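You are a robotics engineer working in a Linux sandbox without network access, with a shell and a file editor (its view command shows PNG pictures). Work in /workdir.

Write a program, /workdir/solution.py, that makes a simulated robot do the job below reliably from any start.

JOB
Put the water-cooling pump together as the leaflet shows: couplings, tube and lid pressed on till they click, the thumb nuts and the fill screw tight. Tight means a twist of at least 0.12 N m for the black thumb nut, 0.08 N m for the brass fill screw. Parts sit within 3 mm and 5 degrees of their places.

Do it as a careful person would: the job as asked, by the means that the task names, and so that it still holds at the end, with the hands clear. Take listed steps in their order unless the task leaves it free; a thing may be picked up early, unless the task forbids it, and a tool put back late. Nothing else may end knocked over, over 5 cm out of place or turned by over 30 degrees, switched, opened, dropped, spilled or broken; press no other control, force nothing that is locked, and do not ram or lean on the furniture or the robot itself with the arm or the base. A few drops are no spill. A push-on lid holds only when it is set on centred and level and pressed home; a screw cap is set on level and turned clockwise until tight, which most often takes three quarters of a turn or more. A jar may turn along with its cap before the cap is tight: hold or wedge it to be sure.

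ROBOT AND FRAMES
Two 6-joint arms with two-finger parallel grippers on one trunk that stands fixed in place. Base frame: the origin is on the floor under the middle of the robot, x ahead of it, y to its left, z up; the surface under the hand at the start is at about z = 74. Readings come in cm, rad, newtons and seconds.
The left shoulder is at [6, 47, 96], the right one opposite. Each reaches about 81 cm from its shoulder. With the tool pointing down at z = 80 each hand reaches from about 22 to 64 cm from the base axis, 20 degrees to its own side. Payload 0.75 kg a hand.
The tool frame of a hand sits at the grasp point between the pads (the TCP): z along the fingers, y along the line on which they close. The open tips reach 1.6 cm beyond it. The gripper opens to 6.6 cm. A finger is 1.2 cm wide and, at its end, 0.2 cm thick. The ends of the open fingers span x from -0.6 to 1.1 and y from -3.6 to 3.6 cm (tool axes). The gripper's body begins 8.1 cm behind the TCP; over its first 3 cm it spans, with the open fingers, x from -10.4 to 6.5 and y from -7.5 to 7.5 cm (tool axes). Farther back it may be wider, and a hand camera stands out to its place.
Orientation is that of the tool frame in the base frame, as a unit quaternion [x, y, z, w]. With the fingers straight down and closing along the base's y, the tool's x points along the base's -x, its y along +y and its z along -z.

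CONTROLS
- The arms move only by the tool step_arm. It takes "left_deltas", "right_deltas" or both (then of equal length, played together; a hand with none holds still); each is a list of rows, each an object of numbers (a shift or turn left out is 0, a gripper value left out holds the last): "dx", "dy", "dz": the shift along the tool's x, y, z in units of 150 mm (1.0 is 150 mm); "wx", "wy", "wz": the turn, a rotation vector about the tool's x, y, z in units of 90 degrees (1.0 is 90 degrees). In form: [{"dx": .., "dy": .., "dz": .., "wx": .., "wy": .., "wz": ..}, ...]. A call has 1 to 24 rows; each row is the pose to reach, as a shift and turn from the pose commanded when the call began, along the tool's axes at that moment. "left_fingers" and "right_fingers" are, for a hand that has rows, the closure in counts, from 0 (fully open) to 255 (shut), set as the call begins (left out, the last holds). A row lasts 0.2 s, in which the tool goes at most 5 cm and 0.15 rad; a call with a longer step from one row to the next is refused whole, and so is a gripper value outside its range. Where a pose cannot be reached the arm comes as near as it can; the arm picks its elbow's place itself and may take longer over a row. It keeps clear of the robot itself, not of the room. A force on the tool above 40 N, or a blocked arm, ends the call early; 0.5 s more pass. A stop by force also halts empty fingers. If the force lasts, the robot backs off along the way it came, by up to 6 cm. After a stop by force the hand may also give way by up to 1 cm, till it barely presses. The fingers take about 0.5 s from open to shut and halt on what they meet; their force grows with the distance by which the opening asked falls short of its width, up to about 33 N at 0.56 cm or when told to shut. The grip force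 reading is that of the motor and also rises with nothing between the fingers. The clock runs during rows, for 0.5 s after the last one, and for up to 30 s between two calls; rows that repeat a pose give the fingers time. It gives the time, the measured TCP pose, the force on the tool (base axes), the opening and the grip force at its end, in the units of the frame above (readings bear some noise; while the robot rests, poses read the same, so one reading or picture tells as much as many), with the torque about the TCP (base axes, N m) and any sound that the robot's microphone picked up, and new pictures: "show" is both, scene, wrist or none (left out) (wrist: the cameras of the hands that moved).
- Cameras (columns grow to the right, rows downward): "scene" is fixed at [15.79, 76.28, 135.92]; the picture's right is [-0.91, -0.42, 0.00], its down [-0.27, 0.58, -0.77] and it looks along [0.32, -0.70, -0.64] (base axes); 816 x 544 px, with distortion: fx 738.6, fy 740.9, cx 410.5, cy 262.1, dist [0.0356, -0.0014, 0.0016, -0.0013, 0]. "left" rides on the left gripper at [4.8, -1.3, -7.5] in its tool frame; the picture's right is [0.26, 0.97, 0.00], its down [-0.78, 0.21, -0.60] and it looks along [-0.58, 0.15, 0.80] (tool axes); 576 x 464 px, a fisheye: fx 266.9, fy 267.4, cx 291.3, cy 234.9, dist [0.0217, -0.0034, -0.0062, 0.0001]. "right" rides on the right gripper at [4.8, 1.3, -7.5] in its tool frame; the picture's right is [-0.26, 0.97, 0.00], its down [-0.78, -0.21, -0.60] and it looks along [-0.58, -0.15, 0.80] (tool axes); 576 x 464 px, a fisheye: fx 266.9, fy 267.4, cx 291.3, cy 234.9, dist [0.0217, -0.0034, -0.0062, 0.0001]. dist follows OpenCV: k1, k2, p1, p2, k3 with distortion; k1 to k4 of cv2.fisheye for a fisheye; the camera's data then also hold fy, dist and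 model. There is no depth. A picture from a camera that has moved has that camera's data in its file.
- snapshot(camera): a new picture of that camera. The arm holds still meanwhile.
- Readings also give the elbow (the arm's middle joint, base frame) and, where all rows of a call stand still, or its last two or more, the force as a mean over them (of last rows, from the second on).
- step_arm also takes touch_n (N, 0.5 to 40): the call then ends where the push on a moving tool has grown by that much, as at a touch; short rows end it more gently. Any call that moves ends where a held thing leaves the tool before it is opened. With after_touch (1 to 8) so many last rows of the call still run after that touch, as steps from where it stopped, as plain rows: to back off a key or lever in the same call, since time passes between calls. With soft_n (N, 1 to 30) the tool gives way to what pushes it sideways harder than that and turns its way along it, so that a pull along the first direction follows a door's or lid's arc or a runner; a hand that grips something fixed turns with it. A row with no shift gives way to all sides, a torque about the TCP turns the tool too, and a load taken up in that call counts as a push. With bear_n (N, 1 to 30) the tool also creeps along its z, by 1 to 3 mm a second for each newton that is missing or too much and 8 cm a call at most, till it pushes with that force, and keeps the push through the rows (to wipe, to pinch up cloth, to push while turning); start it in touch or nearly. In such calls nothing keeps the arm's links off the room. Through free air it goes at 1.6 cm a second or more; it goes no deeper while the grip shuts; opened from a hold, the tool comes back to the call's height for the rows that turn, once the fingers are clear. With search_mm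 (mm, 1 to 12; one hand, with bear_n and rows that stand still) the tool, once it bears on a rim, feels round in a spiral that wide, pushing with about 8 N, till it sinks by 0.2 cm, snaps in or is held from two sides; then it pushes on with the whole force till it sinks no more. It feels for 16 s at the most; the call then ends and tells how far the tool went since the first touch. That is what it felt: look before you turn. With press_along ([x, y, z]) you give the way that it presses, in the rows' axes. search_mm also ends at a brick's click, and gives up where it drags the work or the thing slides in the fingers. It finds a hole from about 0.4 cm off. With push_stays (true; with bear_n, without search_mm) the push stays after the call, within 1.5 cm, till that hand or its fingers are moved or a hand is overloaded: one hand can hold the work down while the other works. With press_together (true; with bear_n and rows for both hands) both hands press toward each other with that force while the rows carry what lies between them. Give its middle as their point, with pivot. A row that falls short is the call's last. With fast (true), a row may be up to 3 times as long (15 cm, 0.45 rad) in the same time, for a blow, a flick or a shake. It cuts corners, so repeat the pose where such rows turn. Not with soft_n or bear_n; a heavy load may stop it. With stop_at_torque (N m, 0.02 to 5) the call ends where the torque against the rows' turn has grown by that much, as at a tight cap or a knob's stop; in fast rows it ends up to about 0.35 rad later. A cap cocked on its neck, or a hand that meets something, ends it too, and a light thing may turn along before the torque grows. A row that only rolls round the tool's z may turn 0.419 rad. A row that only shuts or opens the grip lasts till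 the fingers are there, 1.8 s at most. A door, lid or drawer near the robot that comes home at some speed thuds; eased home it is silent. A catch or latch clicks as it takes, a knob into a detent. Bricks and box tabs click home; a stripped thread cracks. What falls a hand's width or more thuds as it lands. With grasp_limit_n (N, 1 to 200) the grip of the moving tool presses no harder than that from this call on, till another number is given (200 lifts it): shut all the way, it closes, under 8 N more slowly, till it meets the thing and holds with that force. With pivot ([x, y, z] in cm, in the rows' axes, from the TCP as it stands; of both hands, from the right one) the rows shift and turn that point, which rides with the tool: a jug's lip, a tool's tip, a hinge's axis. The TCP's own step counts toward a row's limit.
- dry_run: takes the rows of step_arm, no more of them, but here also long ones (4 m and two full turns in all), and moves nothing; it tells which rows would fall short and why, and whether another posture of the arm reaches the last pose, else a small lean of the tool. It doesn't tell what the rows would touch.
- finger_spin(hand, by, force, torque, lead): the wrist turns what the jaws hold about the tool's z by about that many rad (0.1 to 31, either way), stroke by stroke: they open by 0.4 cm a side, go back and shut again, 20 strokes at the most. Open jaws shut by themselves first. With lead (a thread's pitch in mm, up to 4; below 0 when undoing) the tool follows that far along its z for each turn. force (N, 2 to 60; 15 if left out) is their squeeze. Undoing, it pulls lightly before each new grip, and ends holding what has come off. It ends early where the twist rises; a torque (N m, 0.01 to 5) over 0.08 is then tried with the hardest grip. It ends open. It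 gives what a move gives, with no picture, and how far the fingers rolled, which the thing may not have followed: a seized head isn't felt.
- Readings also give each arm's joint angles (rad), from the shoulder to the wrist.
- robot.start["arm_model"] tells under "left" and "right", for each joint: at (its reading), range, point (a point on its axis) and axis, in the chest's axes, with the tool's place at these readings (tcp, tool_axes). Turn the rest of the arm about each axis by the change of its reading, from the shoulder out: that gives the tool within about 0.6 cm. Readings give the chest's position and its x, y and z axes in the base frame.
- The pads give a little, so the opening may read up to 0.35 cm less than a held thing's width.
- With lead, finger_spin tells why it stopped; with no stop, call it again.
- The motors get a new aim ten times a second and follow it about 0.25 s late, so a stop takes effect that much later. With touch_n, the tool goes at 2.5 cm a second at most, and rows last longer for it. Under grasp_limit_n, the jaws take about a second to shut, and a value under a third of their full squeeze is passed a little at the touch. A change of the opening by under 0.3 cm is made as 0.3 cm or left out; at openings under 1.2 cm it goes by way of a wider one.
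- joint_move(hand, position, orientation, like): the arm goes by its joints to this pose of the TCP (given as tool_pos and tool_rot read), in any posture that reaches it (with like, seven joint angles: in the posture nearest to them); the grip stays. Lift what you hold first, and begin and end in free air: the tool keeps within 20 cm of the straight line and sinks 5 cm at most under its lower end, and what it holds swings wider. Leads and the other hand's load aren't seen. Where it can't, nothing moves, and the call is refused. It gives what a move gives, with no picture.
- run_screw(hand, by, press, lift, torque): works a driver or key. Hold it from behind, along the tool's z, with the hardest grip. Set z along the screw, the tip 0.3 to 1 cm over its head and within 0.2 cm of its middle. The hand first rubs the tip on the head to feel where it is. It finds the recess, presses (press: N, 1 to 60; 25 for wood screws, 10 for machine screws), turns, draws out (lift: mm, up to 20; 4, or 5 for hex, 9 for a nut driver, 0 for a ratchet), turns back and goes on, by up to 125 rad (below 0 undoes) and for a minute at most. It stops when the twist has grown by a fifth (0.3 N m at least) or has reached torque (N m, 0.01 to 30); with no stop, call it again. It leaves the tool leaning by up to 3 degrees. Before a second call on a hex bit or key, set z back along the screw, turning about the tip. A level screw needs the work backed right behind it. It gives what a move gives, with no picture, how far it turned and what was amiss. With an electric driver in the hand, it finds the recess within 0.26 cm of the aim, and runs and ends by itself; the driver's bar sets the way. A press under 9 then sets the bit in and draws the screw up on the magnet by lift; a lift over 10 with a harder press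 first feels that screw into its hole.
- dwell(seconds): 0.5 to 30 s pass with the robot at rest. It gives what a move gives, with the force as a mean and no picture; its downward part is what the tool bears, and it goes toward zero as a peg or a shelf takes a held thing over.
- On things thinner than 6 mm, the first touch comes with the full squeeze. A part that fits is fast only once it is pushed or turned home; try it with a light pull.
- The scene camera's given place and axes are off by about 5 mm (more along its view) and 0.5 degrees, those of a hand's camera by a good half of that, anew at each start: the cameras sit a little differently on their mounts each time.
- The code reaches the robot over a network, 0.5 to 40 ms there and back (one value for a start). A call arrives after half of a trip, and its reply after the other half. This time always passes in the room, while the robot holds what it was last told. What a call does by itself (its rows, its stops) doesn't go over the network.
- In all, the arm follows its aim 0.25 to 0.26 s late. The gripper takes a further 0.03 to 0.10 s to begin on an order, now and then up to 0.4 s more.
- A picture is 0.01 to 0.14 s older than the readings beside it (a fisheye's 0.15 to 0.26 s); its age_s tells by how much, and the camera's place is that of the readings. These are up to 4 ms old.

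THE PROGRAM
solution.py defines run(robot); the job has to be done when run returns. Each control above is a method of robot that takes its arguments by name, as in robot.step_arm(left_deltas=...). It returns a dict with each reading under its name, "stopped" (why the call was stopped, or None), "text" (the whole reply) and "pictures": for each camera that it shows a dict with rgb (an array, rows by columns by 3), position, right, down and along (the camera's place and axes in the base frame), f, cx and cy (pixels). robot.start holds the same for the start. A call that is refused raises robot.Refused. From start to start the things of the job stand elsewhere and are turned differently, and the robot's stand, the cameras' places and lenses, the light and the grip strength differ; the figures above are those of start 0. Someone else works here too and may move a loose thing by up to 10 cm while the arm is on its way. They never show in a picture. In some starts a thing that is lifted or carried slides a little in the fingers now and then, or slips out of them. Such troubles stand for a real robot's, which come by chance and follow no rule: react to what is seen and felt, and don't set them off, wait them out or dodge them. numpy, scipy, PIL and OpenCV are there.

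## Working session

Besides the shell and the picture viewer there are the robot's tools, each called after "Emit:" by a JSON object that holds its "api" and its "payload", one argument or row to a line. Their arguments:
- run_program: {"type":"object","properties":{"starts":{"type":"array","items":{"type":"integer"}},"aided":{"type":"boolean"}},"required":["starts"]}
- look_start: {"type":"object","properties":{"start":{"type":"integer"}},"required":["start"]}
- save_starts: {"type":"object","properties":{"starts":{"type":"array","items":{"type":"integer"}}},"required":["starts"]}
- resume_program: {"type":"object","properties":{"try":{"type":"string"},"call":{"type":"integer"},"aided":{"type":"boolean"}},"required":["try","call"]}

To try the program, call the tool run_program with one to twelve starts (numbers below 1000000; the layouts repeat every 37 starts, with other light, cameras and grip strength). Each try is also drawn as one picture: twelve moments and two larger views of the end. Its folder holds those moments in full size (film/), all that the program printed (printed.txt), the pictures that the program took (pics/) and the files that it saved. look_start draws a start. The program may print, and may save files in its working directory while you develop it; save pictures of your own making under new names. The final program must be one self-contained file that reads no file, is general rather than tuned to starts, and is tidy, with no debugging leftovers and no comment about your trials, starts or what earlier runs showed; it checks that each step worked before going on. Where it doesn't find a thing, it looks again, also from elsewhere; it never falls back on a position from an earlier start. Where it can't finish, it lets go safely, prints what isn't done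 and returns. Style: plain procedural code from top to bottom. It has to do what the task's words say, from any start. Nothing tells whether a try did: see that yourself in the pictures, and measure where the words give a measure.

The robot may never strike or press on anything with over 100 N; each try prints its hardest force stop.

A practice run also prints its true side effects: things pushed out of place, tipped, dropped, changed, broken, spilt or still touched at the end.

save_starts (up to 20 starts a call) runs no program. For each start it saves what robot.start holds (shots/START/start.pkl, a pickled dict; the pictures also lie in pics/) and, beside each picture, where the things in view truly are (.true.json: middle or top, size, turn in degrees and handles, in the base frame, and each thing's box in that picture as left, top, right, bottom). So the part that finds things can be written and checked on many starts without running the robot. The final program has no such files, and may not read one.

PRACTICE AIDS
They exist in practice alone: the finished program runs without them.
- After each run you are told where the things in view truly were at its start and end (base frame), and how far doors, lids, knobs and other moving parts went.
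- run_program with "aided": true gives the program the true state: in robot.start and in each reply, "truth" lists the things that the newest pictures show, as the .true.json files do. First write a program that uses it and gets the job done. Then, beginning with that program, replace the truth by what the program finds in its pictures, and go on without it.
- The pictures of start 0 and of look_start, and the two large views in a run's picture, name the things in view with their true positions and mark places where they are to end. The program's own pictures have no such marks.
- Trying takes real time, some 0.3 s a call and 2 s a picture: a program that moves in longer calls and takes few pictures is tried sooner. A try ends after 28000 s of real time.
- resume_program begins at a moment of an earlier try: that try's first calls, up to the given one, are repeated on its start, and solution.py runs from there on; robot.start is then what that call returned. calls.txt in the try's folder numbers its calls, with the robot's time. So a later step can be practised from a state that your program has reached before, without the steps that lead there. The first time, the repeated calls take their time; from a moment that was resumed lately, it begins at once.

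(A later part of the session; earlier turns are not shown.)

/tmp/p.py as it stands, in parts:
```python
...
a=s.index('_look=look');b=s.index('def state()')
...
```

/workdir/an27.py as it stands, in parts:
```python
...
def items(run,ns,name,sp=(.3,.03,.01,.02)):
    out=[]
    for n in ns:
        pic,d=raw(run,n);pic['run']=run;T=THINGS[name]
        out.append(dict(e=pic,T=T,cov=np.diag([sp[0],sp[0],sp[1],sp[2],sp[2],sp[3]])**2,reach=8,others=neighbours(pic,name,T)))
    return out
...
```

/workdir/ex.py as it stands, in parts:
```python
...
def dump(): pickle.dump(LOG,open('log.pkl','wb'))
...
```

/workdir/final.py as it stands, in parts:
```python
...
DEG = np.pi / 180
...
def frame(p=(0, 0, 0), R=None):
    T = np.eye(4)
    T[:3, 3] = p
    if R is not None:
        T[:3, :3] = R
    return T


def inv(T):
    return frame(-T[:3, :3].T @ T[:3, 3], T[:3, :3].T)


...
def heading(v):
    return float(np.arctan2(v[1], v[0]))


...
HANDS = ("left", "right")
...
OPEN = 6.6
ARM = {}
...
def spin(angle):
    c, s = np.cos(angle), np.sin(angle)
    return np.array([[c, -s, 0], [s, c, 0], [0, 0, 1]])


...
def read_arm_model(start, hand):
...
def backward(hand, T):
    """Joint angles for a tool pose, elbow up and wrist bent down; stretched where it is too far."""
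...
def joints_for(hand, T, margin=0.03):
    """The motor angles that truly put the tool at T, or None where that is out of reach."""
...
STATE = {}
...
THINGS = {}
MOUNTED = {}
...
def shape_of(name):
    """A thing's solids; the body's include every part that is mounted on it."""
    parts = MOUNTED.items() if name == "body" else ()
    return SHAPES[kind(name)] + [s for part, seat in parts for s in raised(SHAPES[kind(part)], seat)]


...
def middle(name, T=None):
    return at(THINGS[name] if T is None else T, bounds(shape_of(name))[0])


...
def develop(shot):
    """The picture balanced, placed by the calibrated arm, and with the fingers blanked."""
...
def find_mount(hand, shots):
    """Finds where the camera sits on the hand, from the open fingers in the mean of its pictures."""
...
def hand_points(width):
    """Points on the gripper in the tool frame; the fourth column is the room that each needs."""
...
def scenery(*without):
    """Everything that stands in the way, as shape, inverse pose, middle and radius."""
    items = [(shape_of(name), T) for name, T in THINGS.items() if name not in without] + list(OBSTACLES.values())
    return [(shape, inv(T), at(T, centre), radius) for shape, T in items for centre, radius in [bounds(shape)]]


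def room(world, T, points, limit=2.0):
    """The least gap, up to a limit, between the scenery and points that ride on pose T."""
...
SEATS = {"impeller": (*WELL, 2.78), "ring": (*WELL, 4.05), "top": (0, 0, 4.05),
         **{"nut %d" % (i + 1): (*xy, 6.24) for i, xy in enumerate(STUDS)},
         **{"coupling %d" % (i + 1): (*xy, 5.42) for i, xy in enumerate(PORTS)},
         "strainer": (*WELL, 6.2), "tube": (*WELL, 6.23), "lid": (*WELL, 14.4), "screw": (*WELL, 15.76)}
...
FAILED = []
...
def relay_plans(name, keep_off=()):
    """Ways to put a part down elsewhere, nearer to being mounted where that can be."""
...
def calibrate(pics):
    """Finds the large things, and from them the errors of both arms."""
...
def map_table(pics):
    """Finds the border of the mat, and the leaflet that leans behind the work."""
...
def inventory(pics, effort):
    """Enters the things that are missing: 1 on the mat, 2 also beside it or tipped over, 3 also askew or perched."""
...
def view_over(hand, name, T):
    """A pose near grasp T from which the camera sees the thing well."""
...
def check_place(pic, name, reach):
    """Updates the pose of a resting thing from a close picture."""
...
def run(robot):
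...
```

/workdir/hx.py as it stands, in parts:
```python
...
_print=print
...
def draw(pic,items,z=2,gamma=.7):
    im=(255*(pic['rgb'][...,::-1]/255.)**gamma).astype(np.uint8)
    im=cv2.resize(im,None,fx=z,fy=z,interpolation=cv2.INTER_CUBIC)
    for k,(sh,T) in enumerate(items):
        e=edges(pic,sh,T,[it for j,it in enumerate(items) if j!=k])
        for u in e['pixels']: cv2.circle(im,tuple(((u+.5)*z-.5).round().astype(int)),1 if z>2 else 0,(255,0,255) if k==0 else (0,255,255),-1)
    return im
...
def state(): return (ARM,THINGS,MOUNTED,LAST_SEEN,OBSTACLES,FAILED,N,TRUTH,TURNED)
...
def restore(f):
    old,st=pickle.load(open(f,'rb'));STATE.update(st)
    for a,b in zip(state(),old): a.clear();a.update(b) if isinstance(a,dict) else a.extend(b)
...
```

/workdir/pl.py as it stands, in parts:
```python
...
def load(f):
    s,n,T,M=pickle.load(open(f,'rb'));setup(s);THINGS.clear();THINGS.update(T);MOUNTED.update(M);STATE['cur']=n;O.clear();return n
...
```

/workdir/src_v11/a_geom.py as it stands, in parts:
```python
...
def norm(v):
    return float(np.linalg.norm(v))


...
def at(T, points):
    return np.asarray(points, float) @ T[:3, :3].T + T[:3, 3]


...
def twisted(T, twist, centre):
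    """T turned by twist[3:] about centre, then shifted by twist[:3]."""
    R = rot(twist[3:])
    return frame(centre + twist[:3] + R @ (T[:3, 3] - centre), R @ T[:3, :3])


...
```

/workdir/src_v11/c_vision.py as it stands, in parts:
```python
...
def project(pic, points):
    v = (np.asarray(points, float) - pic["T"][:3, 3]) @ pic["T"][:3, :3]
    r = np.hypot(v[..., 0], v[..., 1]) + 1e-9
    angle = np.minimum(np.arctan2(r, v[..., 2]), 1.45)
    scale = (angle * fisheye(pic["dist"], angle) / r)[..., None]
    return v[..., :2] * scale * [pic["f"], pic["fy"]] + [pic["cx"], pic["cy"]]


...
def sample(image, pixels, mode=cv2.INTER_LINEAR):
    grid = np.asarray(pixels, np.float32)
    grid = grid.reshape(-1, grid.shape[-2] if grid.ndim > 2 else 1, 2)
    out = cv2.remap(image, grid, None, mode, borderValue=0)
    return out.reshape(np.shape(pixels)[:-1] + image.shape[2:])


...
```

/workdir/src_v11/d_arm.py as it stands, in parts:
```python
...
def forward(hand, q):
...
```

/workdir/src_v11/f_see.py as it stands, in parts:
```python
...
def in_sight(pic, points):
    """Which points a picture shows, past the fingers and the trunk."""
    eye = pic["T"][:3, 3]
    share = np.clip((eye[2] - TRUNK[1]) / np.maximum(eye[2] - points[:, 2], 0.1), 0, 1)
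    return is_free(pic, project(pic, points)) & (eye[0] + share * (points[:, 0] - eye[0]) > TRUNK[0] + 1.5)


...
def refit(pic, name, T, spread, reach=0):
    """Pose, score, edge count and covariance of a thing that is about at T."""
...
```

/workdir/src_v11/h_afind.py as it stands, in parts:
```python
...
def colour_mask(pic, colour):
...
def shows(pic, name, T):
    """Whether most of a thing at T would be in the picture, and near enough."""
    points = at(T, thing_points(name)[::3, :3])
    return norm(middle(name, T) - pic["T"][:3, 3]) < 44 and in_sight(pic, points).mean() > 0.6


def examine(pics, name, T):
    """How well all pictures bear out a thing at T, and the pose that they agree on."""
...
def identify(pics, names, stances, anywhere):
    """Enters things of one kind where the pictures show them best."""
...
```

```bash
cd /workdir && cat runs/056_start1009/pics/1184_right.json; echo; ls runs/056_start1009/pics | grep png | sort -n | head -30 | tr '\n' ' '; grep -n snapshot runs/056_start1009/calls.txt | tail -28 | cut -d: -f2 | tr '\n' ';'; cat src/c_vision.py | head -120
```

```text
{"position": [59.91, -22.42, 84.38], "right": [-0.0853, 0.9613, 0.2617], "down": [0.1513, -0.2471, 0.9571], "along": [0.9848, 0.1212, -0.1244], "f": 266.9, "cx": 291.3, "cy": 234.9, "fy": 267.4, "dist": [0.0217, -0.0034, -0.0062, 0.0001], "model": "fisheye", "age_s": 0.233}
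000_left.png 000_right.png 000_scene.png 004_left.png 006_left.png 009_left.png 012_left.png 015_left.png 017_left.png 020_left.png 023_left.png 027_left.png 030_left.png 034_right.png 037_right.png 039_right.png 042_right.png 045_right.png 047_right.png 050_right.png 053_right.png 057_right.png 060_right.png 070_left.png 077_left.png 080_left.png 090_left.png 096_left.png 102_left.png 104_left.png 932 1569.4 s snapshot;938 1579.1 s snapshot;941 1582.8 s snapshot;950 1593.8 s snapshot;957 1611.7 s snapshot;965 1623.8 s snapshot;970 1630.8 s snapshot;972 1633.2 s snapshot;980 1643.2 s snapshot;986 1660.8 s snapshot;1001 1692.5 s snapshot;1008 1709.8 s snapshot;1024 1743.8 s snapshot;1031 1760.8 s snapshot;1045 1790.5 s snapshot;1052 1807.5 s snapshot;1067 1838.5 s snapshot;1074 1856.2 s snapshot;1089 1887.3 s snapshot;1096 1904.2 s snapshot;1111 1934.9 s snapshot;1118 1951.7 s snapshot;1132 1981.0 s snapshot;1139 1997.9 s snapshot;1153 2026.9 s snapshot;1160 2043.9 s snapshot;1175 2074.7 s snapshot;1182 2091.6 s snapshot;
# ---------------------------------------------------------------- pictures

OPPONENT = np.array([[0.33, 0.34, 0.33], [1.2, -1.2, 0.0], [-0.6, -0.6, 1.2]], np.float32)


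def hues(rgb):
    """Brightness, and the logarithms of red and of blue against green."""
    level = np.log(rgb.astype(np.float32) + 8)
    return rgb[..., 1], level[..., 0] - level[..., 1], level[..., 2] - level[..., 1]


def balance(rgb):
    """The gains that give the green mat its usual colour, or None where too little of it shows."""
    coarse = rgb[:385:3, ::3]
    light, red, blue = hues(coarse)
    green = (red + blue < -0.33) & (np.abs(red - blue + 0.15) < 0.4) & (light > 70)
    return MAT / np.median(coarse[green], 0) if green.sum() > 600 else None


def prepare(shot, gain):
    """A camera's reply with its pose, its balanced colours and their gradients."""
    pic = {key: shot[key] for key in ("f", "fy", "cx", "cy", "dist")}
    axes = np.array([shot["right"], shot["down"], shot["along"]]).T
    pic["T"] = frame(shot["position"], Rotation.from_matrix(axes).as_matrix())
    raw = cv2.GaussianBlur(shot["rgb"][:390].astype(np.float32), (0, 0), 0.8)
    smooth = raw * gain.astype(np.float32)
    glare = np.clip((raw.min(2, keepdims=True) - 200) / 30, 0, 1) * (raw.max(2, keepdims=True) > 248)
    smooth += glare * (smooth.max(2, keepdims=True) - smooth)
    pic["rgb"] = np.clip(smooth, 0, 255).astype(np.uint8)
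    colour = smooth @ OPPONENT.T
    colour[..., 1:] = cv2.GaussianBlur(colour[..., 1:], (0, 0), 0.7)
    pic["dx"] = cv2.Sobel(colour, cv2.CV_32F, 1, 0, scale=8).astype(np.int16)
    pic["dy"] = cv2.Sobel(colour, cv2.CV_32F, 0, 1, scale=8).astype(np.int16)
    rows, cols = np.indices(raw.shape[:2])
    radius = np.hypot(cols - pic["cx"], rows - pic["cy"])
    lit = radius < np.percentile(radius[cv2.GaussianBlur(raw.max(2), (0, 0), 2) > 9], 99.5) - 6
    lit[:3] = lit[385:] = lit[:, :3] = lit[:, -3:] = False
    pic["free"] = lit.astype(np.uint8)
    return pic


def fisheye(k, angle):
    """How much the lens stretches an angle from its axis."""
    t = angle * angle
    return 1 + t * (k[0] + t * (k[1] + t * (k[2] + t * k[3])))


def project(pic, points):
    v = (np.asarray(points, float) - pic["T"][:3, 3]) @ pic["T"][:3, :3]
    r = np.hypot(v[..., 0], v[..., 1]) + 1e-9
    angle = np.minimum(np.arctan2(r, v[..., 2]), 1.45)
    scale = (angle * fisheye(pic["dist"], angle) / r)[..., None]
    return v[..., :2] * scale * [pic["f"], pic["fy"]] + [pic["cx"], pic["cy"]]


def rays(pic, pixels):
    """Unit directions, in the base frame, of these pixels."""
    xy = (np.asarray(pixels, float) - [pic["cx"], pic["cy"]]) / [pic["f"], pic["fy"]]
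    angle = r = np.linalg.norm(xy, axis=-1, keepdims=True) + 1e-9
    for _ in range(5):
        angle = r / fisheye(pic["dist"], angle)
    return np.concatenate([xy / r * np.sin(angle), np.cos(angle)], -1) @ pic["T"][:3, :3].T


def on_level(pic, pixels, z):
    d, eye = rays(pic, pixels), pic["T"][:3, 3]
    return eye + d * ((z - eye[2]) / np.minimum(d[..., 2:], -0.02))


def sample(image, pixels, mode=cv2.INTER_LINEAR):
    grid = np.asarray(pixels, np.float32)
    grid = grid.reshape(-1, grid.shape[-2] if grid.ndim > 2 else 1, 2)
    out = cv2.remap(image, grid, None, mode, borderValue=0)
    return out.reshape(np.shape(pixels)[:-1] + image.shape[2:])


def is_free(pic, pixels):
    return sample(pic["free"], pixels, cv2.INTER_NEAREST) > 0


# ---------------------------------------------------------------- models against pictures

def cast(shape, eye, d):
    """Distance, solid and outward normal where rays from eye first meet a shape (own axes)."""
    depth, which, normal = np.full(len(d), np.inf), np.full(len(d), -1), np.zeros((len(d), 3))
    d = np.where(np.abs(d) < 1e-9, 1e-9, d)
    flat = d[:, 0] ** 2 + d[:, 1] ** 2

    def keep(t, ok, index, normal_of):
        hit = np.flatnonzero(ok & (t < depth) & (t > 0))
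        if len(hit):
            depth[hit], which[hit], normal[hit] = t[hit], index, normal_of(hit)

    for i, s in enumerate(shape):
        if "low" in s:
            a, b = (s["low"] - eye) / d, (s["high"] - eye) / d
            near = np.minimum(a, b)
            t, side = near.max(1), near.argmax(1)
            keep(t, t < np.maximum(a, b).min(1), i, lambda h: -np.eye(3)[side[h]] * np.sign(d[h]))
            continue
        o = eye[:2] - s["xy"]
        z0, z1 = s["z"]
        along = d[:, :2] @ o
        for radius, sign in ((s["r"], -1), (s["bore"], 1)):
            if radius and z1 > z0:
                disc = along ** 2 - flat * (o @ o - radius ** 2)
                t = (-along + sign * np.sqrt(np.maximum(disc, 0))) / flat
                z = eye[2] + t * d[:, 2]
                keep(t, (disc > 0) & (z >= z0) & (z <= z1), i,
                     lambda h: np.c_[-sign * (o + t[h, None] * d[h, :2]) / radius, np.zeros(len(h))])
        if eye[2] > z1 or eye[2] < z0:
            up = eye[2] > z1
            t = ((z1 if up else z0) - eye[2]) / d[:, 2]
            r2 = o @ o + 2 * t * along + t * t * flat
            keep(t, (r2 <= s["r"] ** 2) & (r2 >= s["bore"] ** 2), i, lambda h: Z if up else -Z)
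    return depth, which, normal


def outline(shape, eye, step):
```

```bash
cd /workdir && cat > rp.py <<'EOF'
"""Rebuilds the program's state from the pictures of a try of final.py (needs shots/START)."""
import hx,json
from hx import *
P=lambda *a:hx._print(*[round(float(x),2) if isinstance(x,(float,np.floating)) else x for x in a],flush=True)
def cam(j): return frame(j['position'],Rotation.from_matrix(np.array([j['right'],j['down'],j['along']]).T).as_matrix())
def shots_of(run):
    s=pickle.load(open(f"/workdir/shots/{run.split('start')[1]}/start.pkl",'rb'));nominal={}
    for h in HANDS:
        read_arm_model(s,h);nominal[h]=inv(frame(s[h+'_tool_pos'],Rotation.from_quat(s[h+'_tool_rot']).as_matrix()))@cam(s['pictures'][h])
    calls=[int(l.split()[0]) for l in open(f'/workdir/runs/{run}/calls.txt') if 'snapshot' in l]
    F=[f for f in sorted(glob.glob(f'/workdir/runs/{run}/pics/*.png'),key=lambda f:int(os.path.basename(f).split('_')[0])) if '/000_' not in f]
    assert len(F)==len(calls),(len(F),len(calls));out={}
    for n,f in zip(calls,F):
        j=json.load(open(f[:-3]+'json'));h='left' if 'left' in os.path.basename(f) else 'right'
        out[n]={**j,'file':f,'hand':h,'q':backward(h,cam(j)@inv(nominal[h])),'opening':OPEN,'n':n}
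    return out
def full(shot,opening=OPEN): return {**shot,'rgb':cv2.imread(shot['file'])[...,::-1].copy(),'opening':opening}
def rebuild(run):
    S=shots_of(run);f=f'/workdir/ck/rp_{run}.pkl'
    if os.path.exists(f): restore(f);return S
    shots=[full(s) for s in list(S.values())[:20]]
    for h in HANDS: find_mount(h,[s for s in shots if s['hand']==h]);ARM[h].update(q=shots[0]['q'],width=OPEN)
    pics=[hx.develop(s) for s in shots];calibrate(pics);map_table(pics);inventory(pics,3)
    STATE.update(busy='right',clicked=False,placed=True)
    pickle.dump((state(),{k:v for k,v in STATE.items() if k!='robot'}),open(f,'wb'));return S
EOF
cat > t34.py <<'EOF'
from rp import *
hx.note=lambda *a:None
S=rebuild('056_start1009')
P({h:ARM[h]['zero']/DEG for h in HANDS})
for n in ('tube','lid','screw'): P(n,middle(n),heading(THINGS[n][:3,2])/DEG)
for n in list(SEATS)[:10]: THINGS.pop(n);MOUNTED[n]=np.array(SEATS[n],float)
THINGS['body']=frame((32.4,10.4,74),spin(-109*DEG))
hx.note=P;ims=[]
for n in (986,1008,1031,1052,1074,1096):
    plan=next(relay_plans('tube'));T=plan['tool']
    P('plan',plan['hand'],plan['pitch'],plan['skew'],plan['opening'],plan['cost'],T[:3,3],heading(-T[:3,0])/DEG,'room',room(scenery(),T,hand_points(plan['opening'])),joints_for(plan['hand'],T))
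    pic=hx.develop(full(S[n]));P(n,'tool',(pic['T']@inv(ARM['right']['mount']))[:3,3],'view',view_over('right','tube',T)[:3,3]);FAILED.append((plan['hand'],T))
    try: check_place(pic,'tube',25)
    except Mishap as e: P(e);break
    P('   ->',middle('tube'),heading(THINGS['tube'][:3,2])/DEG)
    ims.append(draw(pic,[(shape_of('tube'),THINGS['tube'])],z=1))
while len(ims)%3: ims.append(ims[0]*0)
cv2.imwrite('v/a.png',np.vstack([np.hstack(ims[i:i+3]) for i in range(0,len(ims),3)]))
EOF
python t34.py
```

```text
{'left': array([-0.35,  0.21, -0.43, -0.29, -0.88, -3.14]), 'right': array([ 0.64,  0.13, -0.02, -3.16,  0.38, -1.97])}
tube [ 71.36 -18.04  76.43] 10.1
lid [ 53.68 -22.63  75.04] 0.0
screw [54.89 -5.14 75.  ] -121.76
plan right 56 0 6.2 3.74 [ 72.5  -17.84  76.95] 10.1 room 0.58 [ 0.47  1.18  0.87 -1.03  0.28  1.27]
986 tool [ 68.66 -18.39  81.02] view [ 68.56 -18.54  81.24]
check tube 0.74 277 [ 0.03  0.16 -0.04  0.   -0.01  0.01]
   -> [ 71.38 -17.84  76.42] 10.56
plan right 56 0 6.2 5.74 [ 72.52 -17.63  76.95] 10.56 room 0.58 [ 0.47  1.18  0.86 -1.01  0.28  1.25]
1008 tool [ 68.74 -18.39  81.11] view [ 68.59 -18.37  81.21]
check tube 0.75 269 [ 0.04 -1.44  0.07 -0.    0.    0.05]
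   -> [ 71.38 -19.07  76.48] 13.34
plan right 48 0 6.2 7.02 [ 72.57 -18.78  77.01] 13.34 room 0.58 [ 0.43  1.18  0.78 -0.37  0.38  0.58]
1031 tool [ 68.71 -19.84  82.56] view [ 68.68 -19.71  82.72]
check tube 0.68 336 [-0.23 -0.77 -0.09  0.01 -0.02  0.1 ]
   -> [ 71.03 -19.4   76.47] 19.06
plan right 48 0 6.2 7.07 [ 72.18 -19.    77.02] 19.06 room 0.58 [ 0.41  1.14  0.85 -0.15  0.3   0.29]
1052 tool [ 68.29 -20.59  82.48] view [ 68.4  -20.31  82.68]
check tube 0.72 315 [-0.06 -0.07 -0.01  0.   -0.   -0.  ]
   -> [ 70.97 -19.48  76.46] 18.87
plan right 48 0 6.2 9.08 [ 72.13 -19.08  77.02] 18.87 room 0.58 [ 0.41  1.14  0.86 -0.16  0.3   0.3 ]
1074 tool [ 68.21 -20.56  82.25] view [ 68.35 -20.38  82.68]
check tube 0.74 308 [ 0.15 -0.42  0.05 -0.    0.    0.01]
   -> [ 71.11 -19.88  76.5 ] 19.19
plan right 48 0 6.2 9.07 [ 72.27 -19.48  77.06] 19.19 room 0.58 [ 0.4   1.14  0.87 -0.13  0.3   0.26]
1096 tool [ 68.38 -21.19  82.46] view [ 68.49 -20.79  82.71]
check tube 0.71 312 [-0.13  0.04 -0.05  0.   -0.   -0.  ]
   -> [ 70.98 -19.84  76.47] 19.07
```

View /workdir/v/a.png

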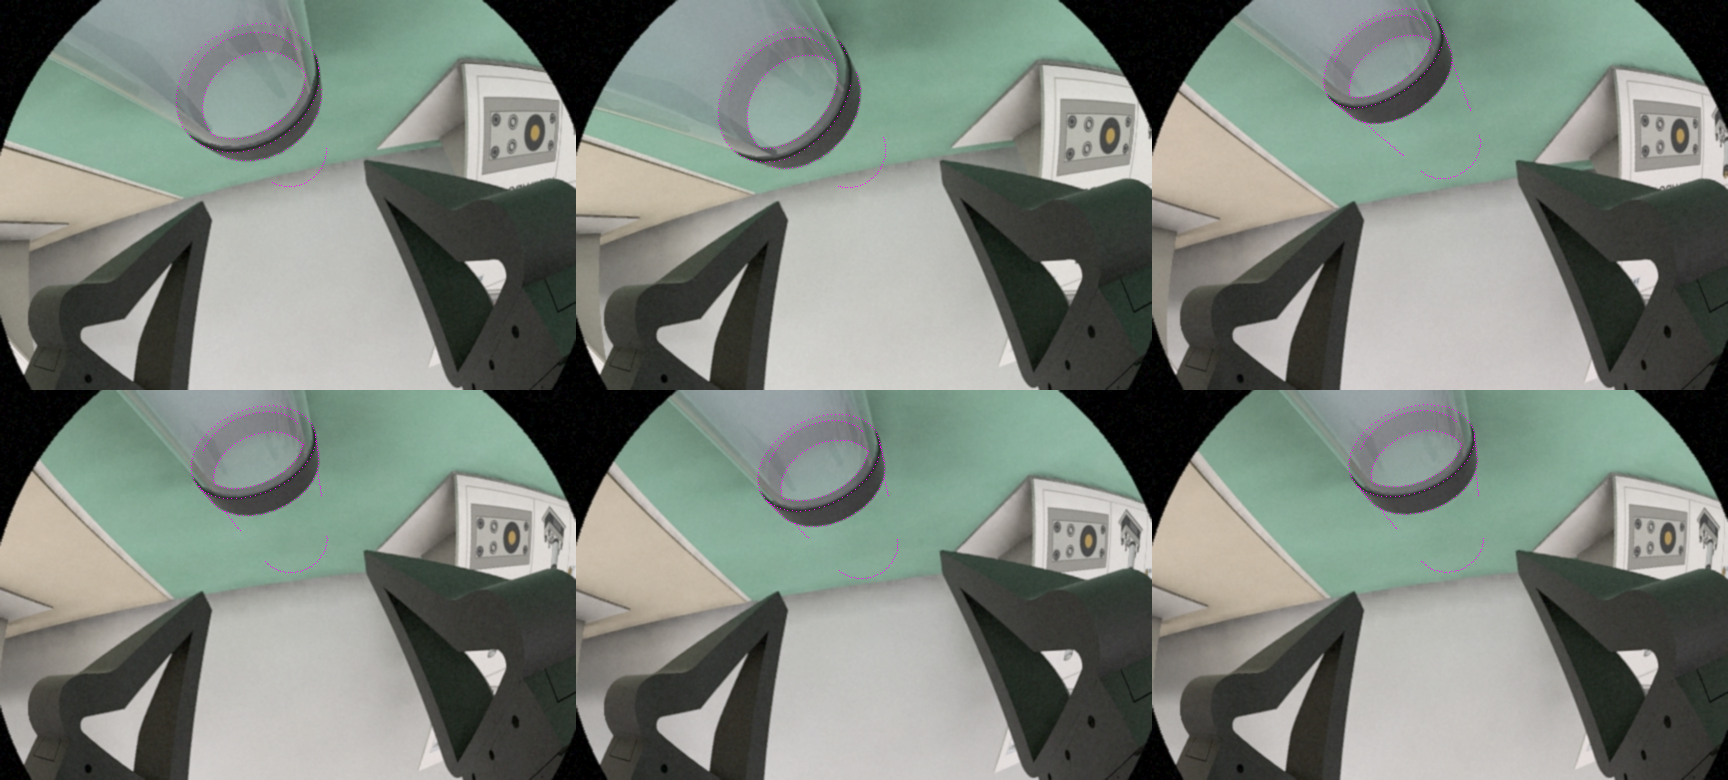

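```bash
cd /workdir && sed -n 120,321p src/c_vision.py; cat t24.py
```

```text
def outline(shape, eye, step):
    """Points and tangents along every rim, corner and silhouette line of a shape."""
    points, tangents = [], []

    def line(a, b):
        n = int(np.clip(norm(b - a) / step, 2, 40))
        points.append(a + np.outer((np.arange(n) + 0.5) / n, b - a))
        tangents.append(np.tile(unit(b - a), (n, 1)))

    for s in shape:
        if "low" in s:
            ends = np.array([s["low"], s["high"]])
            for axis in range(3):
                for i, j in ((0, 0), (0, 1), (1, 0), (1, 1)):
                    a = ends[0].copy()
                    a[(axis + 1) % 3], a[(axis + 2) % 3] = ends[i, (axis + 1) % 3], ends[j, (axis + 2) % 3]
                    b = a.copy()
                    b[axis] = ends[1, axis]
                    line(a, b)
            continue
        z0, z1 = s["z"]
        for radius in (s["r"], s["bore"]):
            for z in {z0, z1} if radius else ():
                n = int(np.clip(2 * np.pi * radius / step, 10, 90))
                t = np.arange(n) * 2 * np.pi / n
                c, n_sin = np.cos(t), np.sin(t)
                points.append(np.c_[s["xy"][0] + radius * c, s["xy"][1] + radius * n_sin, np.full(n, z)])
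                tangents.append(np.c_[-n_sin, c, np.zeros(n)])
        o = eye[:2] - s["xy"]
        if norm(o) > s["r"] and z1 - z0 > 0.25:
            for sign in (-1, 1):
                xy = s["xy"] + s["r"] * way(heading(o) + sign * np.arccos(s["r"] / norm(o)))[:2]
                line(np.r_[xy, z0], np.r_[xy, z1])
    return np.vstack(points), np.vstack(tangents)


def paint(eye, d, things):
    """Distance, thing, expected colour and glossiness along rays through (shape, pose) things."""
    depth, owner = np.full(len(d), np.inf), np.full(len(d), -1)
    colour, gloss = np.tile(MAT, (len(d), 1)), np.zeros(len(d))
    if "mat" in STATE and len(d):
        colour[on_mat(eye + d * ((TABLE - eye[2]) / np.minimum(d[:, 2:], -0.02))) <= 0] = BESIDE_MAT
    for k, (shape, T) in enumerate(things):
        t, which, normal = cast(shape, at(inv(T), eye), d @ T[:3, :3])
        hit = np.flatnonzero(t < depth)
        looks = np.array([LOOKS[s["look"]] for s in shape])[which[hit]]
        up = np.clip(normal[hit] @ T[2, :3], 0, 1)[:, None]
        colour[hit] = looks[:, :3] * up + looks[:, 3:6] * (1 - up)
        depth[hit], owner[hit], gloss[hit] = t[hit], k, looks[:, 6]
    return depth, owner, colour, gloss


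def edges(pic, shape, T, others=(), spacing=3.0):
    """The model's edge points that this picture should show, with the colour step across each."""
    if callable(shape):
        return shape(pic, T)
    eye = pic["T"][:3, 3]
    local, tangent = outline(shape, at(inv(T), eye), spacing * norm(T[:3, 3] - eye) / pic["f"])
    points = at(T, local)
    pixels = project(pic, points)
    inside = is_free(pic, pixels)
    total = len(points)
    local, points, pixels, tangent = local[inside], points[inside], pixels[inside], tangent[inside]
    distance = np.linalg.norm(points - eye, axis=1)
    d = unit(points - eye)
    across = unit(np.cross(d, tangent @ T[:3, :3].T)) / pic["f"]
    probes = np.vstack([unit(d + k * across) for k in (0.05, -0.05, 1.2, -1.2)])
    depth, owner, colour, gloss = (v.reshape((4, len(d)) + v.shape[1:])
                                   for v in paint(eye, probes, [(shape, T), *others]))
    seen = ((owner[:2] == 0) & (np.abs(depth[:2] - distance) < 0.03 + 0.012 * distance)).any(0)
    seen &= depth[:2].min(0) > distance - 0.03 - 0.012 * distance
    step = (colour[2] - colour[3]) @ OPPONENT.T
    contrast = np.linalg.norm(step, axis=1)
    seen &= (contrast > 9) & (np.abs(colour[0] - colour[1]).sum(1) > 8)
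    normal = project(pic, eye + d + across) - pixels
    along = project(pic, points + 0.01 * tangent @ T[:3, :3].T) - pixels
    perp = unit(along[:, ::-1] * [1, -1])
    normal = perp * np.sign((perp * normal).sum(1, keepdims=True))
    found = {"local": local, "pixels": pixels, "normal": normal, "step": unit(step),
             "contrast": contrast, "gloss": np.maximum(gloss[2:].max(0), colour[2:].max((0, 2)) < 60)}
    found = {key: v[seen] for key, v in found.items()}
    found["inside"] = inside.sum() / total
    return found


def response(pic, e, pixels):
    """How well the gradient at pixels (edge point by candidate) agrees with each expected step."""
    dx, dy = sample(pic["dx"], pixels) / np.float32(64), sample(pic["dy"], pixels) / np.float32(64)
    nx, ny = e["normal"][:, 0, None, None], e["normal"][:, 1, None, None]
    g, sideways = dx * nx + dy * ny, dx * ny - dy * nx
    step, gloss = e["step"][:, None, :], e["gloss"][:, None]
    match = (g * step).sum(2)
    match += gloss * (np.abs(g[..., 0]) * np.maximum(np.abs(step[..., 0]), 0.5) - g[..., 0] * step[..., 0])
    return match - 0.5 * np.linalg.norm(sideways, axis=2)


def agreement(e, match):
    return np.clip(match / (1.0 + 0.035 * e["contrast"][:, None]), 0, 1)


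def slide(pic, shape, T, reach, others=()):
    """The best score of the model within reach pixels of T, and T swung about the camera to it."""
    e = edges(pic, shape, T, others, spacing=4.0)
    if len(e["local"]) < 10:
        return 0.0, T
    e = {key: v[::1 + len(e["local"]) // 160] for key, v in e.items() if key != "inside"}
    ticks = np.arange(-reach, reach + 0.1, 1.5)
    shifts = np.stack(np.meshgrid(ticks, ticks), -1).reshape(-1, 2)
    score = agreement(e, response(pic, e, e["pixels"][:, None] + shifts)).mean(0)
    best = np.argmax(score - 0.03 * (shifts ** 2).sum(1) / reach ** 2)
    middle = e["pixels"].mean(0)
    swing = align(rays(pic, middle), rays(pic, middle + shifts[best]))
    eye, centre = pic["T"][:3, 3], at(T, e["local"].mean(0))
    return float(score[best]), shifted(T, eye + swing @ (centre - eye) - centre)


def measure(pic, e, T, reach):
    """Offsets along each edge point's normal to the edge that the picture shows, with weights."""
    pixels = project(pic, at(T, e["local"]))
    ticks = np.arange(-reach - 0.5, reach + 0.51, 0.5)
    match = response(pic, e, pixels[:, None] + ticks[:, None] * e["normal"][:, None])
    peak = (match[:, 1:-1] >= match[:, :-2]) & (match[:, 1:-1] > match[:, 2:])
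    enough = 2.0 + 0.08 * e["contrast"][:, None]
    rank = np.where(peak, np.tanh(match[:, 1:-1] / enough), -1) * (1 - 0.35 * (ticks[1:-1] / reach) ** 2)
    k, i = np.arange(len(pixels)), rank.argmax(1) + 1
    a, b, c = match[k, i - 1], match[k, i], match[k, i + 1]
    offset = ticks[i] + 0.25 * np.clip((a - c) / np.minimum(a - 2 * b + c, -1e-6), -1, 1)
    weight = agreement(e, b[:, None])[:, 0] ** 2 * peak[k, i - 1]
    return pixels, offset, weight


def fit(pic, shape, T, prior, others=(), reaches=(6, 3, 2)):
    """Pose of a shape from its edges. prior: pose, centre and covariance of shift and turn.

    Returns the pose, a score from 0 to 1, the number of edge points and the pose's covariance.
    """
    T0, centre0, cov = prior
    middle = at(inv(T0), centre0)
    stiffness = np.linalg.inv(cov)
    H = stiffness
    for reach in reaches:
        e = edges(pic, shape, T, others)
        if len(e["local"]) < 10:
            return T, 0.0, 0, cov
        for _ in range(3):
            pixels, offset, weight = measure(pic, e, T, reach)
            points, centre = at(T, e["local"]), at(T, middle)
            slope = np.stack([((project(pic, points + 0.01 * a) - pixels) * e["normal"]).sum(1) / 0.01
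                              for a in (X, Y, Z)], 1)
            J = np.c_[slope, np.cross(points - centre, slope)]
            back = np.r_[centre0 - centre, rotvec(T0[:3, :3] @ T[:3, :3].T)]
            weight *= min(1.0, 60 / (weight.sum() + 1e-6)) / 0.6 ** 2
            twist = np.zeros(6)
            for scale in (0.7 * reach, 0.4 * reach, 0.3 * reach):
                w = weight / (1 + ((offset - J @ twist) / scale) ** 2) ** 2
                H = (J.T * w) @ J + stiffness
                twist = np.linalg.solve(H, (J.T * w) @ offset + stiffness @ back)
            T = twisted(T, twist, centre)
    _, offset, weight = measure(pic, e, T, 2)
    score = float(np.mean(np.sqrt(weight) * np.clip(1.75 - np.abs(offset), 0, 1)))
    return T, score, len(offset), np.linalg.inv(H)


def finger_edges(width):
    """The outline of both finger tips at this opening, as a model in the tool frame."""
    def model(pic, T):
        local, tangent, inner = [], [], []
        for side in (1, -1):
            mirror, out = np.array([1, side, 1]), np.array([0, width / 2, 0])
            for a, b, count, start, end in FINGER_LINES:
                a, b = (np.array(a) + out) * mirror, (np.array(b) + out) * mirror
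                local += list(a + np.outer(np.linspace(start, end, count), b - a))
                tangent += [unit(b - a)] * count
                inner += [(np.array([0, 0.5, -1]) + out) * mirror] * count
        local, n = np.array(local), len(local)
        pixels = project(pic, at(T, local))
        normal = unit((project(pic, at(T, local + 0.01 * np.array(tangent))) - pixels)[:, ::-1] * [1, -1])
        normal *= np.sign(((pixels - project(pic, at(T, inner))) * normal).sum(1, keepdims=True))
        return {"local": local, "pixels": pixels, "normal": normal, "step": np.tile(X, (n, 1)),
                "contrast": np.full(n, 80.0), "gloss": np.zeros(n), "inside": 1.0}
    return model


def hull_mask(pic, points, grow):
    """The pixels covered by the convex body with these corners."""
    points = np.asarray(points, float)
    k = np.linspace(0, 1, 6)[:, None, None, None]
    dense = (points[:, None] * k + points[None] * (1 - k)).reshape(-1, 3)
    mask = np.zeros(pic["free"].shape, np.uint8)
    hull = cv2.convexHull(np.round(project(pic, dense)).astype(np.int32))
    cv2.fillConvexPoly(mask, hull, 1)
    if grow:
        cv2.polylines(mask, [hull], True, 1, 2 * grow)
    return mask > 0


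def hide_fingers(pic, tool, width):
    for side in (1, -1):
        for piece, grow in zip(FINGER_BODIES, (3, 6, 6)):
            corners = (np.array(piece) + [0, width / 2, 0]) * [1, side, 1]
            pic["free"][hull_mask(pic, at(tool, corners), grow)] = 0

# re-run the survey analysis offline: t24.py RUN...
from hx import *
import hx
P=lambda *a:hx._print(*a,flush=True)
for run in sys.argv[1:]:
    shots=survey_shots(run);L=hx.LAST['looks'];seenlog=[]
    hx.note=lambda *a:seenlog.append(a) if a[0]=='seen' else None
    truth=[]
    for d in L[:20]:
        for t in d['truth'] or []:
            if not any(o['name']==t['name'] and o['centre']==t['centre'] for o in truth): truth.append(t)
    THINGS.clear();MOUNTED.clear();OBSTACLES.clear();LAST_SEEN.clear();TURNED.clear();STATE.pop('mat',0)
    for h in HANDS: ARM[h].update(zero=np.zeros(6),held=None);find_mount(h,[s for s in shots if s['hand']==h])
    t0=time.process_time();pics=[develop(s) for s in shots];calibrate(pics);map_table(pics);inventory(pics,3)
    errs=[]
    for n in THINGS:
        C=[t for t in truth if KIND.get(t['name'])==kind(n)]
        e=min([norm(np.array(t['centre'][:2])-middle(n)[:2]) for t in C],default=99)
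        if e>1.0: errs.append((n,round(e,1)))
    rep={}
    for a in seenlog:
        k=kind(a[1]);true=any(KIND.get(t['name'])==k and norm(np.array(t['centre'][:2])-a[3][:2])<1.5 for t in truth)
        rep.setdefault(k,{}).setdefault(true,[]).append((round(a[2],2),tuple(a[3][:2].round())))
    s=''
    for k in ('coupling','tube'):
        best={}
        for sc,xy in rep.get(k,{}).get(True,[]):
            key=next((q for q in best if norm(np.array(q)-xy)<3),xy);best[key]=max(best.get(key,0),sc)
        s+=f" {k} {[float(v) for v in best.values()]} false {max([x[0] for x in rep.get(k,{}).get(False,[])],default=0)}"
    P(run,missing(),errs,s,round(time.process_time()-t0))
```

```bash
cd /workdir && cat > t35.py <<'EOF'
from rp import *
hx.note=lambda *a:None
S=rebuild('056_start1009');pics=[hx.develop(full(s)) for s in list(S.values())[:20]]
W=THINGS.pop('tube');R=twisted(W,np.r_[0,0,0,0,0,np.pi],at(W,0.6*Z));ims=[]
P(examine(pics,'tube',W)[0],examine(pics,'tube',R)[0])
for pic in pics:
    if shows(pic,'tube',W) or shows(pic,'tube',R):
        a,b=[refit(pic,'tube',T,(0.25,0.08,0.005,0.1),4) for T in (W,R)]
        P(pic['n'],shows(pic,'tube',W),shows(pic,'tube',R),a[1],a[2],b[1],b[2])
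        im=draw(pic,[(shape_of('tube'),b[0])],z=2);ims.append(cv2.getRectSubPix(im,(400,400),tuple(map(float,2*project(pic,at(W,.6*Z))))))
while len(ims)%4: ims.append(ims[0]*0)
cv2.imwrite('v/a.png',np.vstack([np.hstack(ims[i:i+4]) for i in range(0,len(ims),4)]))
hx.note=P;identify(pics,['tube'],[0],False)
EOF
python t35.py
```

```text
0.56 0.64
17 False True 0.63 95 0.84 102
33 True True 0.58 124 0.61 120
37 True True 0.59 160 0.57 157
42 False True 0.53 127 0.64 121
seen tube 0.56 [ 71.36 -18.04  76.43] [0.98 0.18 0.  ]
seen tube 0.24 [29.89 42.   76.41] [-1.    0.01 -0.  ]
seen tube 0.13 [ 21.03 -16.53  76.43] [-0.88 -0.48 -0.  ]
```

View /workdir/v/a.png

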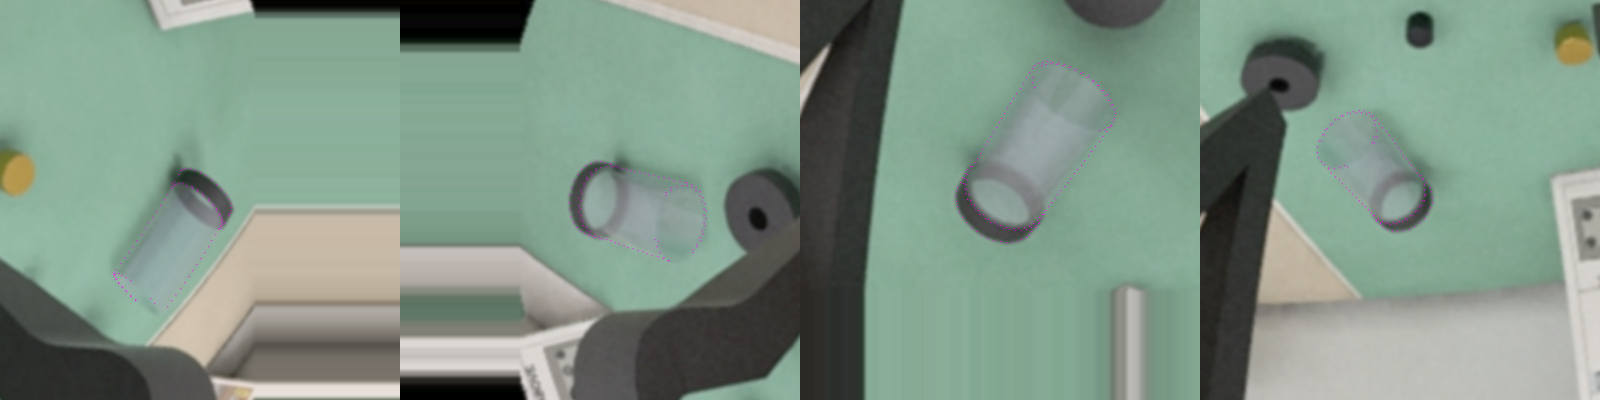

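```bash
cd /workdir && cat > t36.py <<'EOF'
from rp import *
hx.note=lambda *a:None
def bare(pic,T):
    p=at(T,np.outer(np.arange(3,7.6,.5),Z));ok=in_sight(pic,p)
    return sample(colour_mask(pic,'green'),project(pic,p[ok]),cv2.INTER_NEAREST).mean() if ok.sum()>3 else np.nan
for run in sorted(os.path.basename(r) for r in glob.glob('runs/04[89]_*')+glob.glob('runs/05[014]_*')):
    try: raw(run,10)
    except Exception as e: continue
    A=[];B=[]
    for d in hx.LAST['looks']:
        if d['held']=='tube' or 'T' not in d or not (d['n']<46 or 'tube' in d.get('names',())): continue
        C=[t for t in d['truth'] or [] if KIND.get(t['name'])=='tube' and t['tilt']>80]
        if not C: continue
        pic,d=raw(run,d['n']);t=C[0]
        if d['n']<46:
            h=d['hand'];pic['T']=forward(h,d['q']+ARM[h]['zero'])@ARM[h]['mount'];T=None
            k=pickle.load(open(min(glob.glob(f'runs/{run}/ck/*.pkl'),key=lambda f:int(os.path.basename(f).split('_')[0])),'rb'))[0][1];T=k.get('tube')
        else: T=THINGS.get('tube')
        if T is None or norm(middle('tube',T)[:2]-t['centre'][:2])>2 or not shows(pic,'tube',T): continue
        A.append(bare(pic,T));B.append(bare(pic,twisted(T,np.r_[0,0,0,0,0,np.pi],at(T,0.6*Z))))
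    P(run,'true',np.array(A),'reversed',np.array(B))
EOF
python t36.py 2>&1 | cut -c1-220
```

```text
048_start13 true [0. 0. 0. 0. 0. 0.] reversed [0.9 0.4 0.7 0.9 1.  0.5]
048_start15 true [ 0. nan  0.  0.  0.  0.  0.  0.] reversed [nan  1.  1.  1.  1. nan nan  1.]
048_start18 true [0. 0. 0. 0. 0. 0. 0. 0.] reversed [1.  0.7 1.  1.  0.9 1.  1.  1. ]
048_start19 true [0. 0. 0. 0. 0. 0.] reversed [0.  0.  nan 0.  0.  0.3]
049_start1 true [ 0. nan  0.  0.  0.  0.  0.  0.] reversed [1.  1.  nan 0.7 0.9 0.  0.  1. ]
049_start10 true [0. 0. 0. 0. 0.] reversed [1.  0.7 0.8 0.7 1. ]
049_start12 true [0. 0. 0. 0. 0. 0. 0. 0. 0.] reversed [0. 0. 0. 0. 0. 0. 0. 0. 0.]
049_start16 true [0. 0. 0. 0. 0. 0. 0. 0.] reversed [1.   1.   0.9  1.   0.67  nan  nan 0.1 ]
049_start20 true [ 0.  0.  0. nan  0.] reversed [0.  0.2 0.3 0.  nan]
049_start25 true [0. 0. 0. 0. 0. 0. 0. 0. 0.] reversed [0.8  0.8  0.3  0.78 0.9  0.7   nan  nan 1.  ]
049_start27 true [ 0.  0.  0. nan  0.  0.  0.  0.  0.] reversed [0.25 0.2  0.3  0.3  0.4  0.5  0.1  0.9  1.  ]
049_start8 true [0. 0. 0. 0. 0. 0. 0. 0. 0.] reversed [1.  1.  1.  0.8 1.  nan 0.9 0.9 1. ]
050_start21 true [0. 0. 0. 0. 0. 0. 0. 0. 0. 0.] reversed [1.  0.5 1.  1.  1.  0.9 1.  nan nan 1. ]
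050_start22 true [0. 0. 0. 0. 0.] reversed [0.9 0.9 1.  nan 1. ]
050_start23 true [ 0.  0.  0. nan nan  0.  0.  0.  0.  0.] reversed [1.  1.  1.  1.  1.  1.  nan 0.7 0.7 1. ]
050_start24 true [0. 0. 0. 0. 0. 0. 0. 0. 0.] reversed [1.  1.  1.  nan 1.  0.9 nan nan 1. ]
050_start26 true [ 0.  0.  0. nan  0.  0.  0.  0.] reversed [nan nan  1.  1. nan  1.  1.  1.]
050_start28 true [0. 0. 0. 0. 0. 0. 0.] reversed [1.  1.  0.7 1.  1.  1.  1. ]
050_start29 true [0. 0. 0. 0. 0. 0.] reversed [0.5 0.6 0.6 0.  0.1 1. ]
050_start30 true [nan  0.  0.  0.  0.  0.  0.  0.] reversed [1.  0.9 0.5 1.  1.  nan 1.  1. ]
051_start148 true [0. 0. 0. 0. 0.] reversed [0.6 0.7 nan 0.  0.5]
051_start150 true [0. 0. 0. 0. 0. 0.] reversed [1.  1.  0.9 1.  1.  0.5]
051_start151 true [0. 0. 0. 0. 0. 0. 0. 0. 0.] reversed [0.7 1.  nan 1.  0.9 1.  1.  1.  1. ]
051_start152 true [0. 0. 0. 0. 0. 0. 0.] reversed [ 0. nan  0.  0.  0.  0.  1.]
051_start153 true [0. 0. 0. 0. 0. 0. 0. 0. 0. 0. 0. 0.] reversed [1.  1.  1.  0.9 1.  1.  1.  1.  1.  nan nan 1. ]
051_start154 true [0. 0. 0. 0. 0. 0. 0. 0.] reversed [0.7 nan 0.9 0.6 0.5 0.5 0.1 1. ]
051_start155 true [0. 0. 0. 0. 0.] reversed [1.  1.  1.  0.4 0. ]
051_start157 true [0. 0. 0. 0. 0. 0. 0. 0. 0.] reversed [0.9 nan 0.  nan nan 1.  nan nan 1. ]
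051_start159 true [0. 0. 0. 0. 0. 0. 0.] reversed [0.75 1.   1.   1.    nan  nan 0.  ]
051_start179 true [0. 0. 0. 0. 0. 0.] reversed [0. 0. 0. 0. 0. 0.]
051_start180 true [ 0.  0.  0. nan  0.  0.  0.  0.] reversed [ 1.  1. nan  1.  1.  1.  1.  1.]
051_start182 true [0. 0. 0. 0. 0. 0. 0. 0. 0. 0. 0.] reversed [0.2  0.3  0.3  0.43 0.5  0.6  0.4   nan 0.   0.9  1.  ]
054_start162 true [0. 0. 0. 0. 0.] reversed [0.  0.1 0.  0.  0.1]
054_start165 true [ 0. nan nan  0.  0.  0. nan  0.  0.  0.  0.  0.] reversed [1.   1.   1.   1.   1.   0.89 1.   1.   1.    nan  nan 0.6 ]
054_start169 true [0. 0. 0. 0. 0. 0. 0. 0.] reversed [1.  0.5 1.  1.  1.  0.8 1.  1. ]
054_start170 true [0. 0. 0. 0. 0.] reversed [0.8 0.9 1.  nan 1. ]
054_start171 true [ 0.  0.  0. nan  0.  0.  0.  0.  0.] reversed [1.  1.  1.  1.  1.  1.  0.9 0.9 1. ]
054_start172 true [0. 0. 0. 0. 0. 0. 0. 0.] reversed [1.  1.  1.  nan 1.  0.9 nan 1. ]
054_start174 true [0. 0. 0. 0. 0. 0. 0.] reversed [nan nan  1.  1. nan  1.  1.]
054_start176 true [0. 0. 0. 0. 0. 0.] reversed [1.  1.  0.7 1.  1.  1. ]
054_start177 true [ 0.  0. nan  0.  0.  0.] reversed [0.5 0.6 0.6 0.  0.1 1. ]
054_start181 true [0. 0. 0. 0. 0. 0. 0. 0. 0. 0. 0. 0.] reversed [0.8 nan nan 1.  1.  0.7 0.7 0.7 1.  1.  1.  1. ]
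054_start183 true [ 0.  0.  0.  0. nan  0.  0.  0.  0.] reversed [0.4 0.5 0.7 0.8 0.8 nan 0.7 0.7 1. ]
054_start184 true [0. 0. 0. 0. 0. 0.] reversed [ 0.  0.  0. nan  0.  0.]
```

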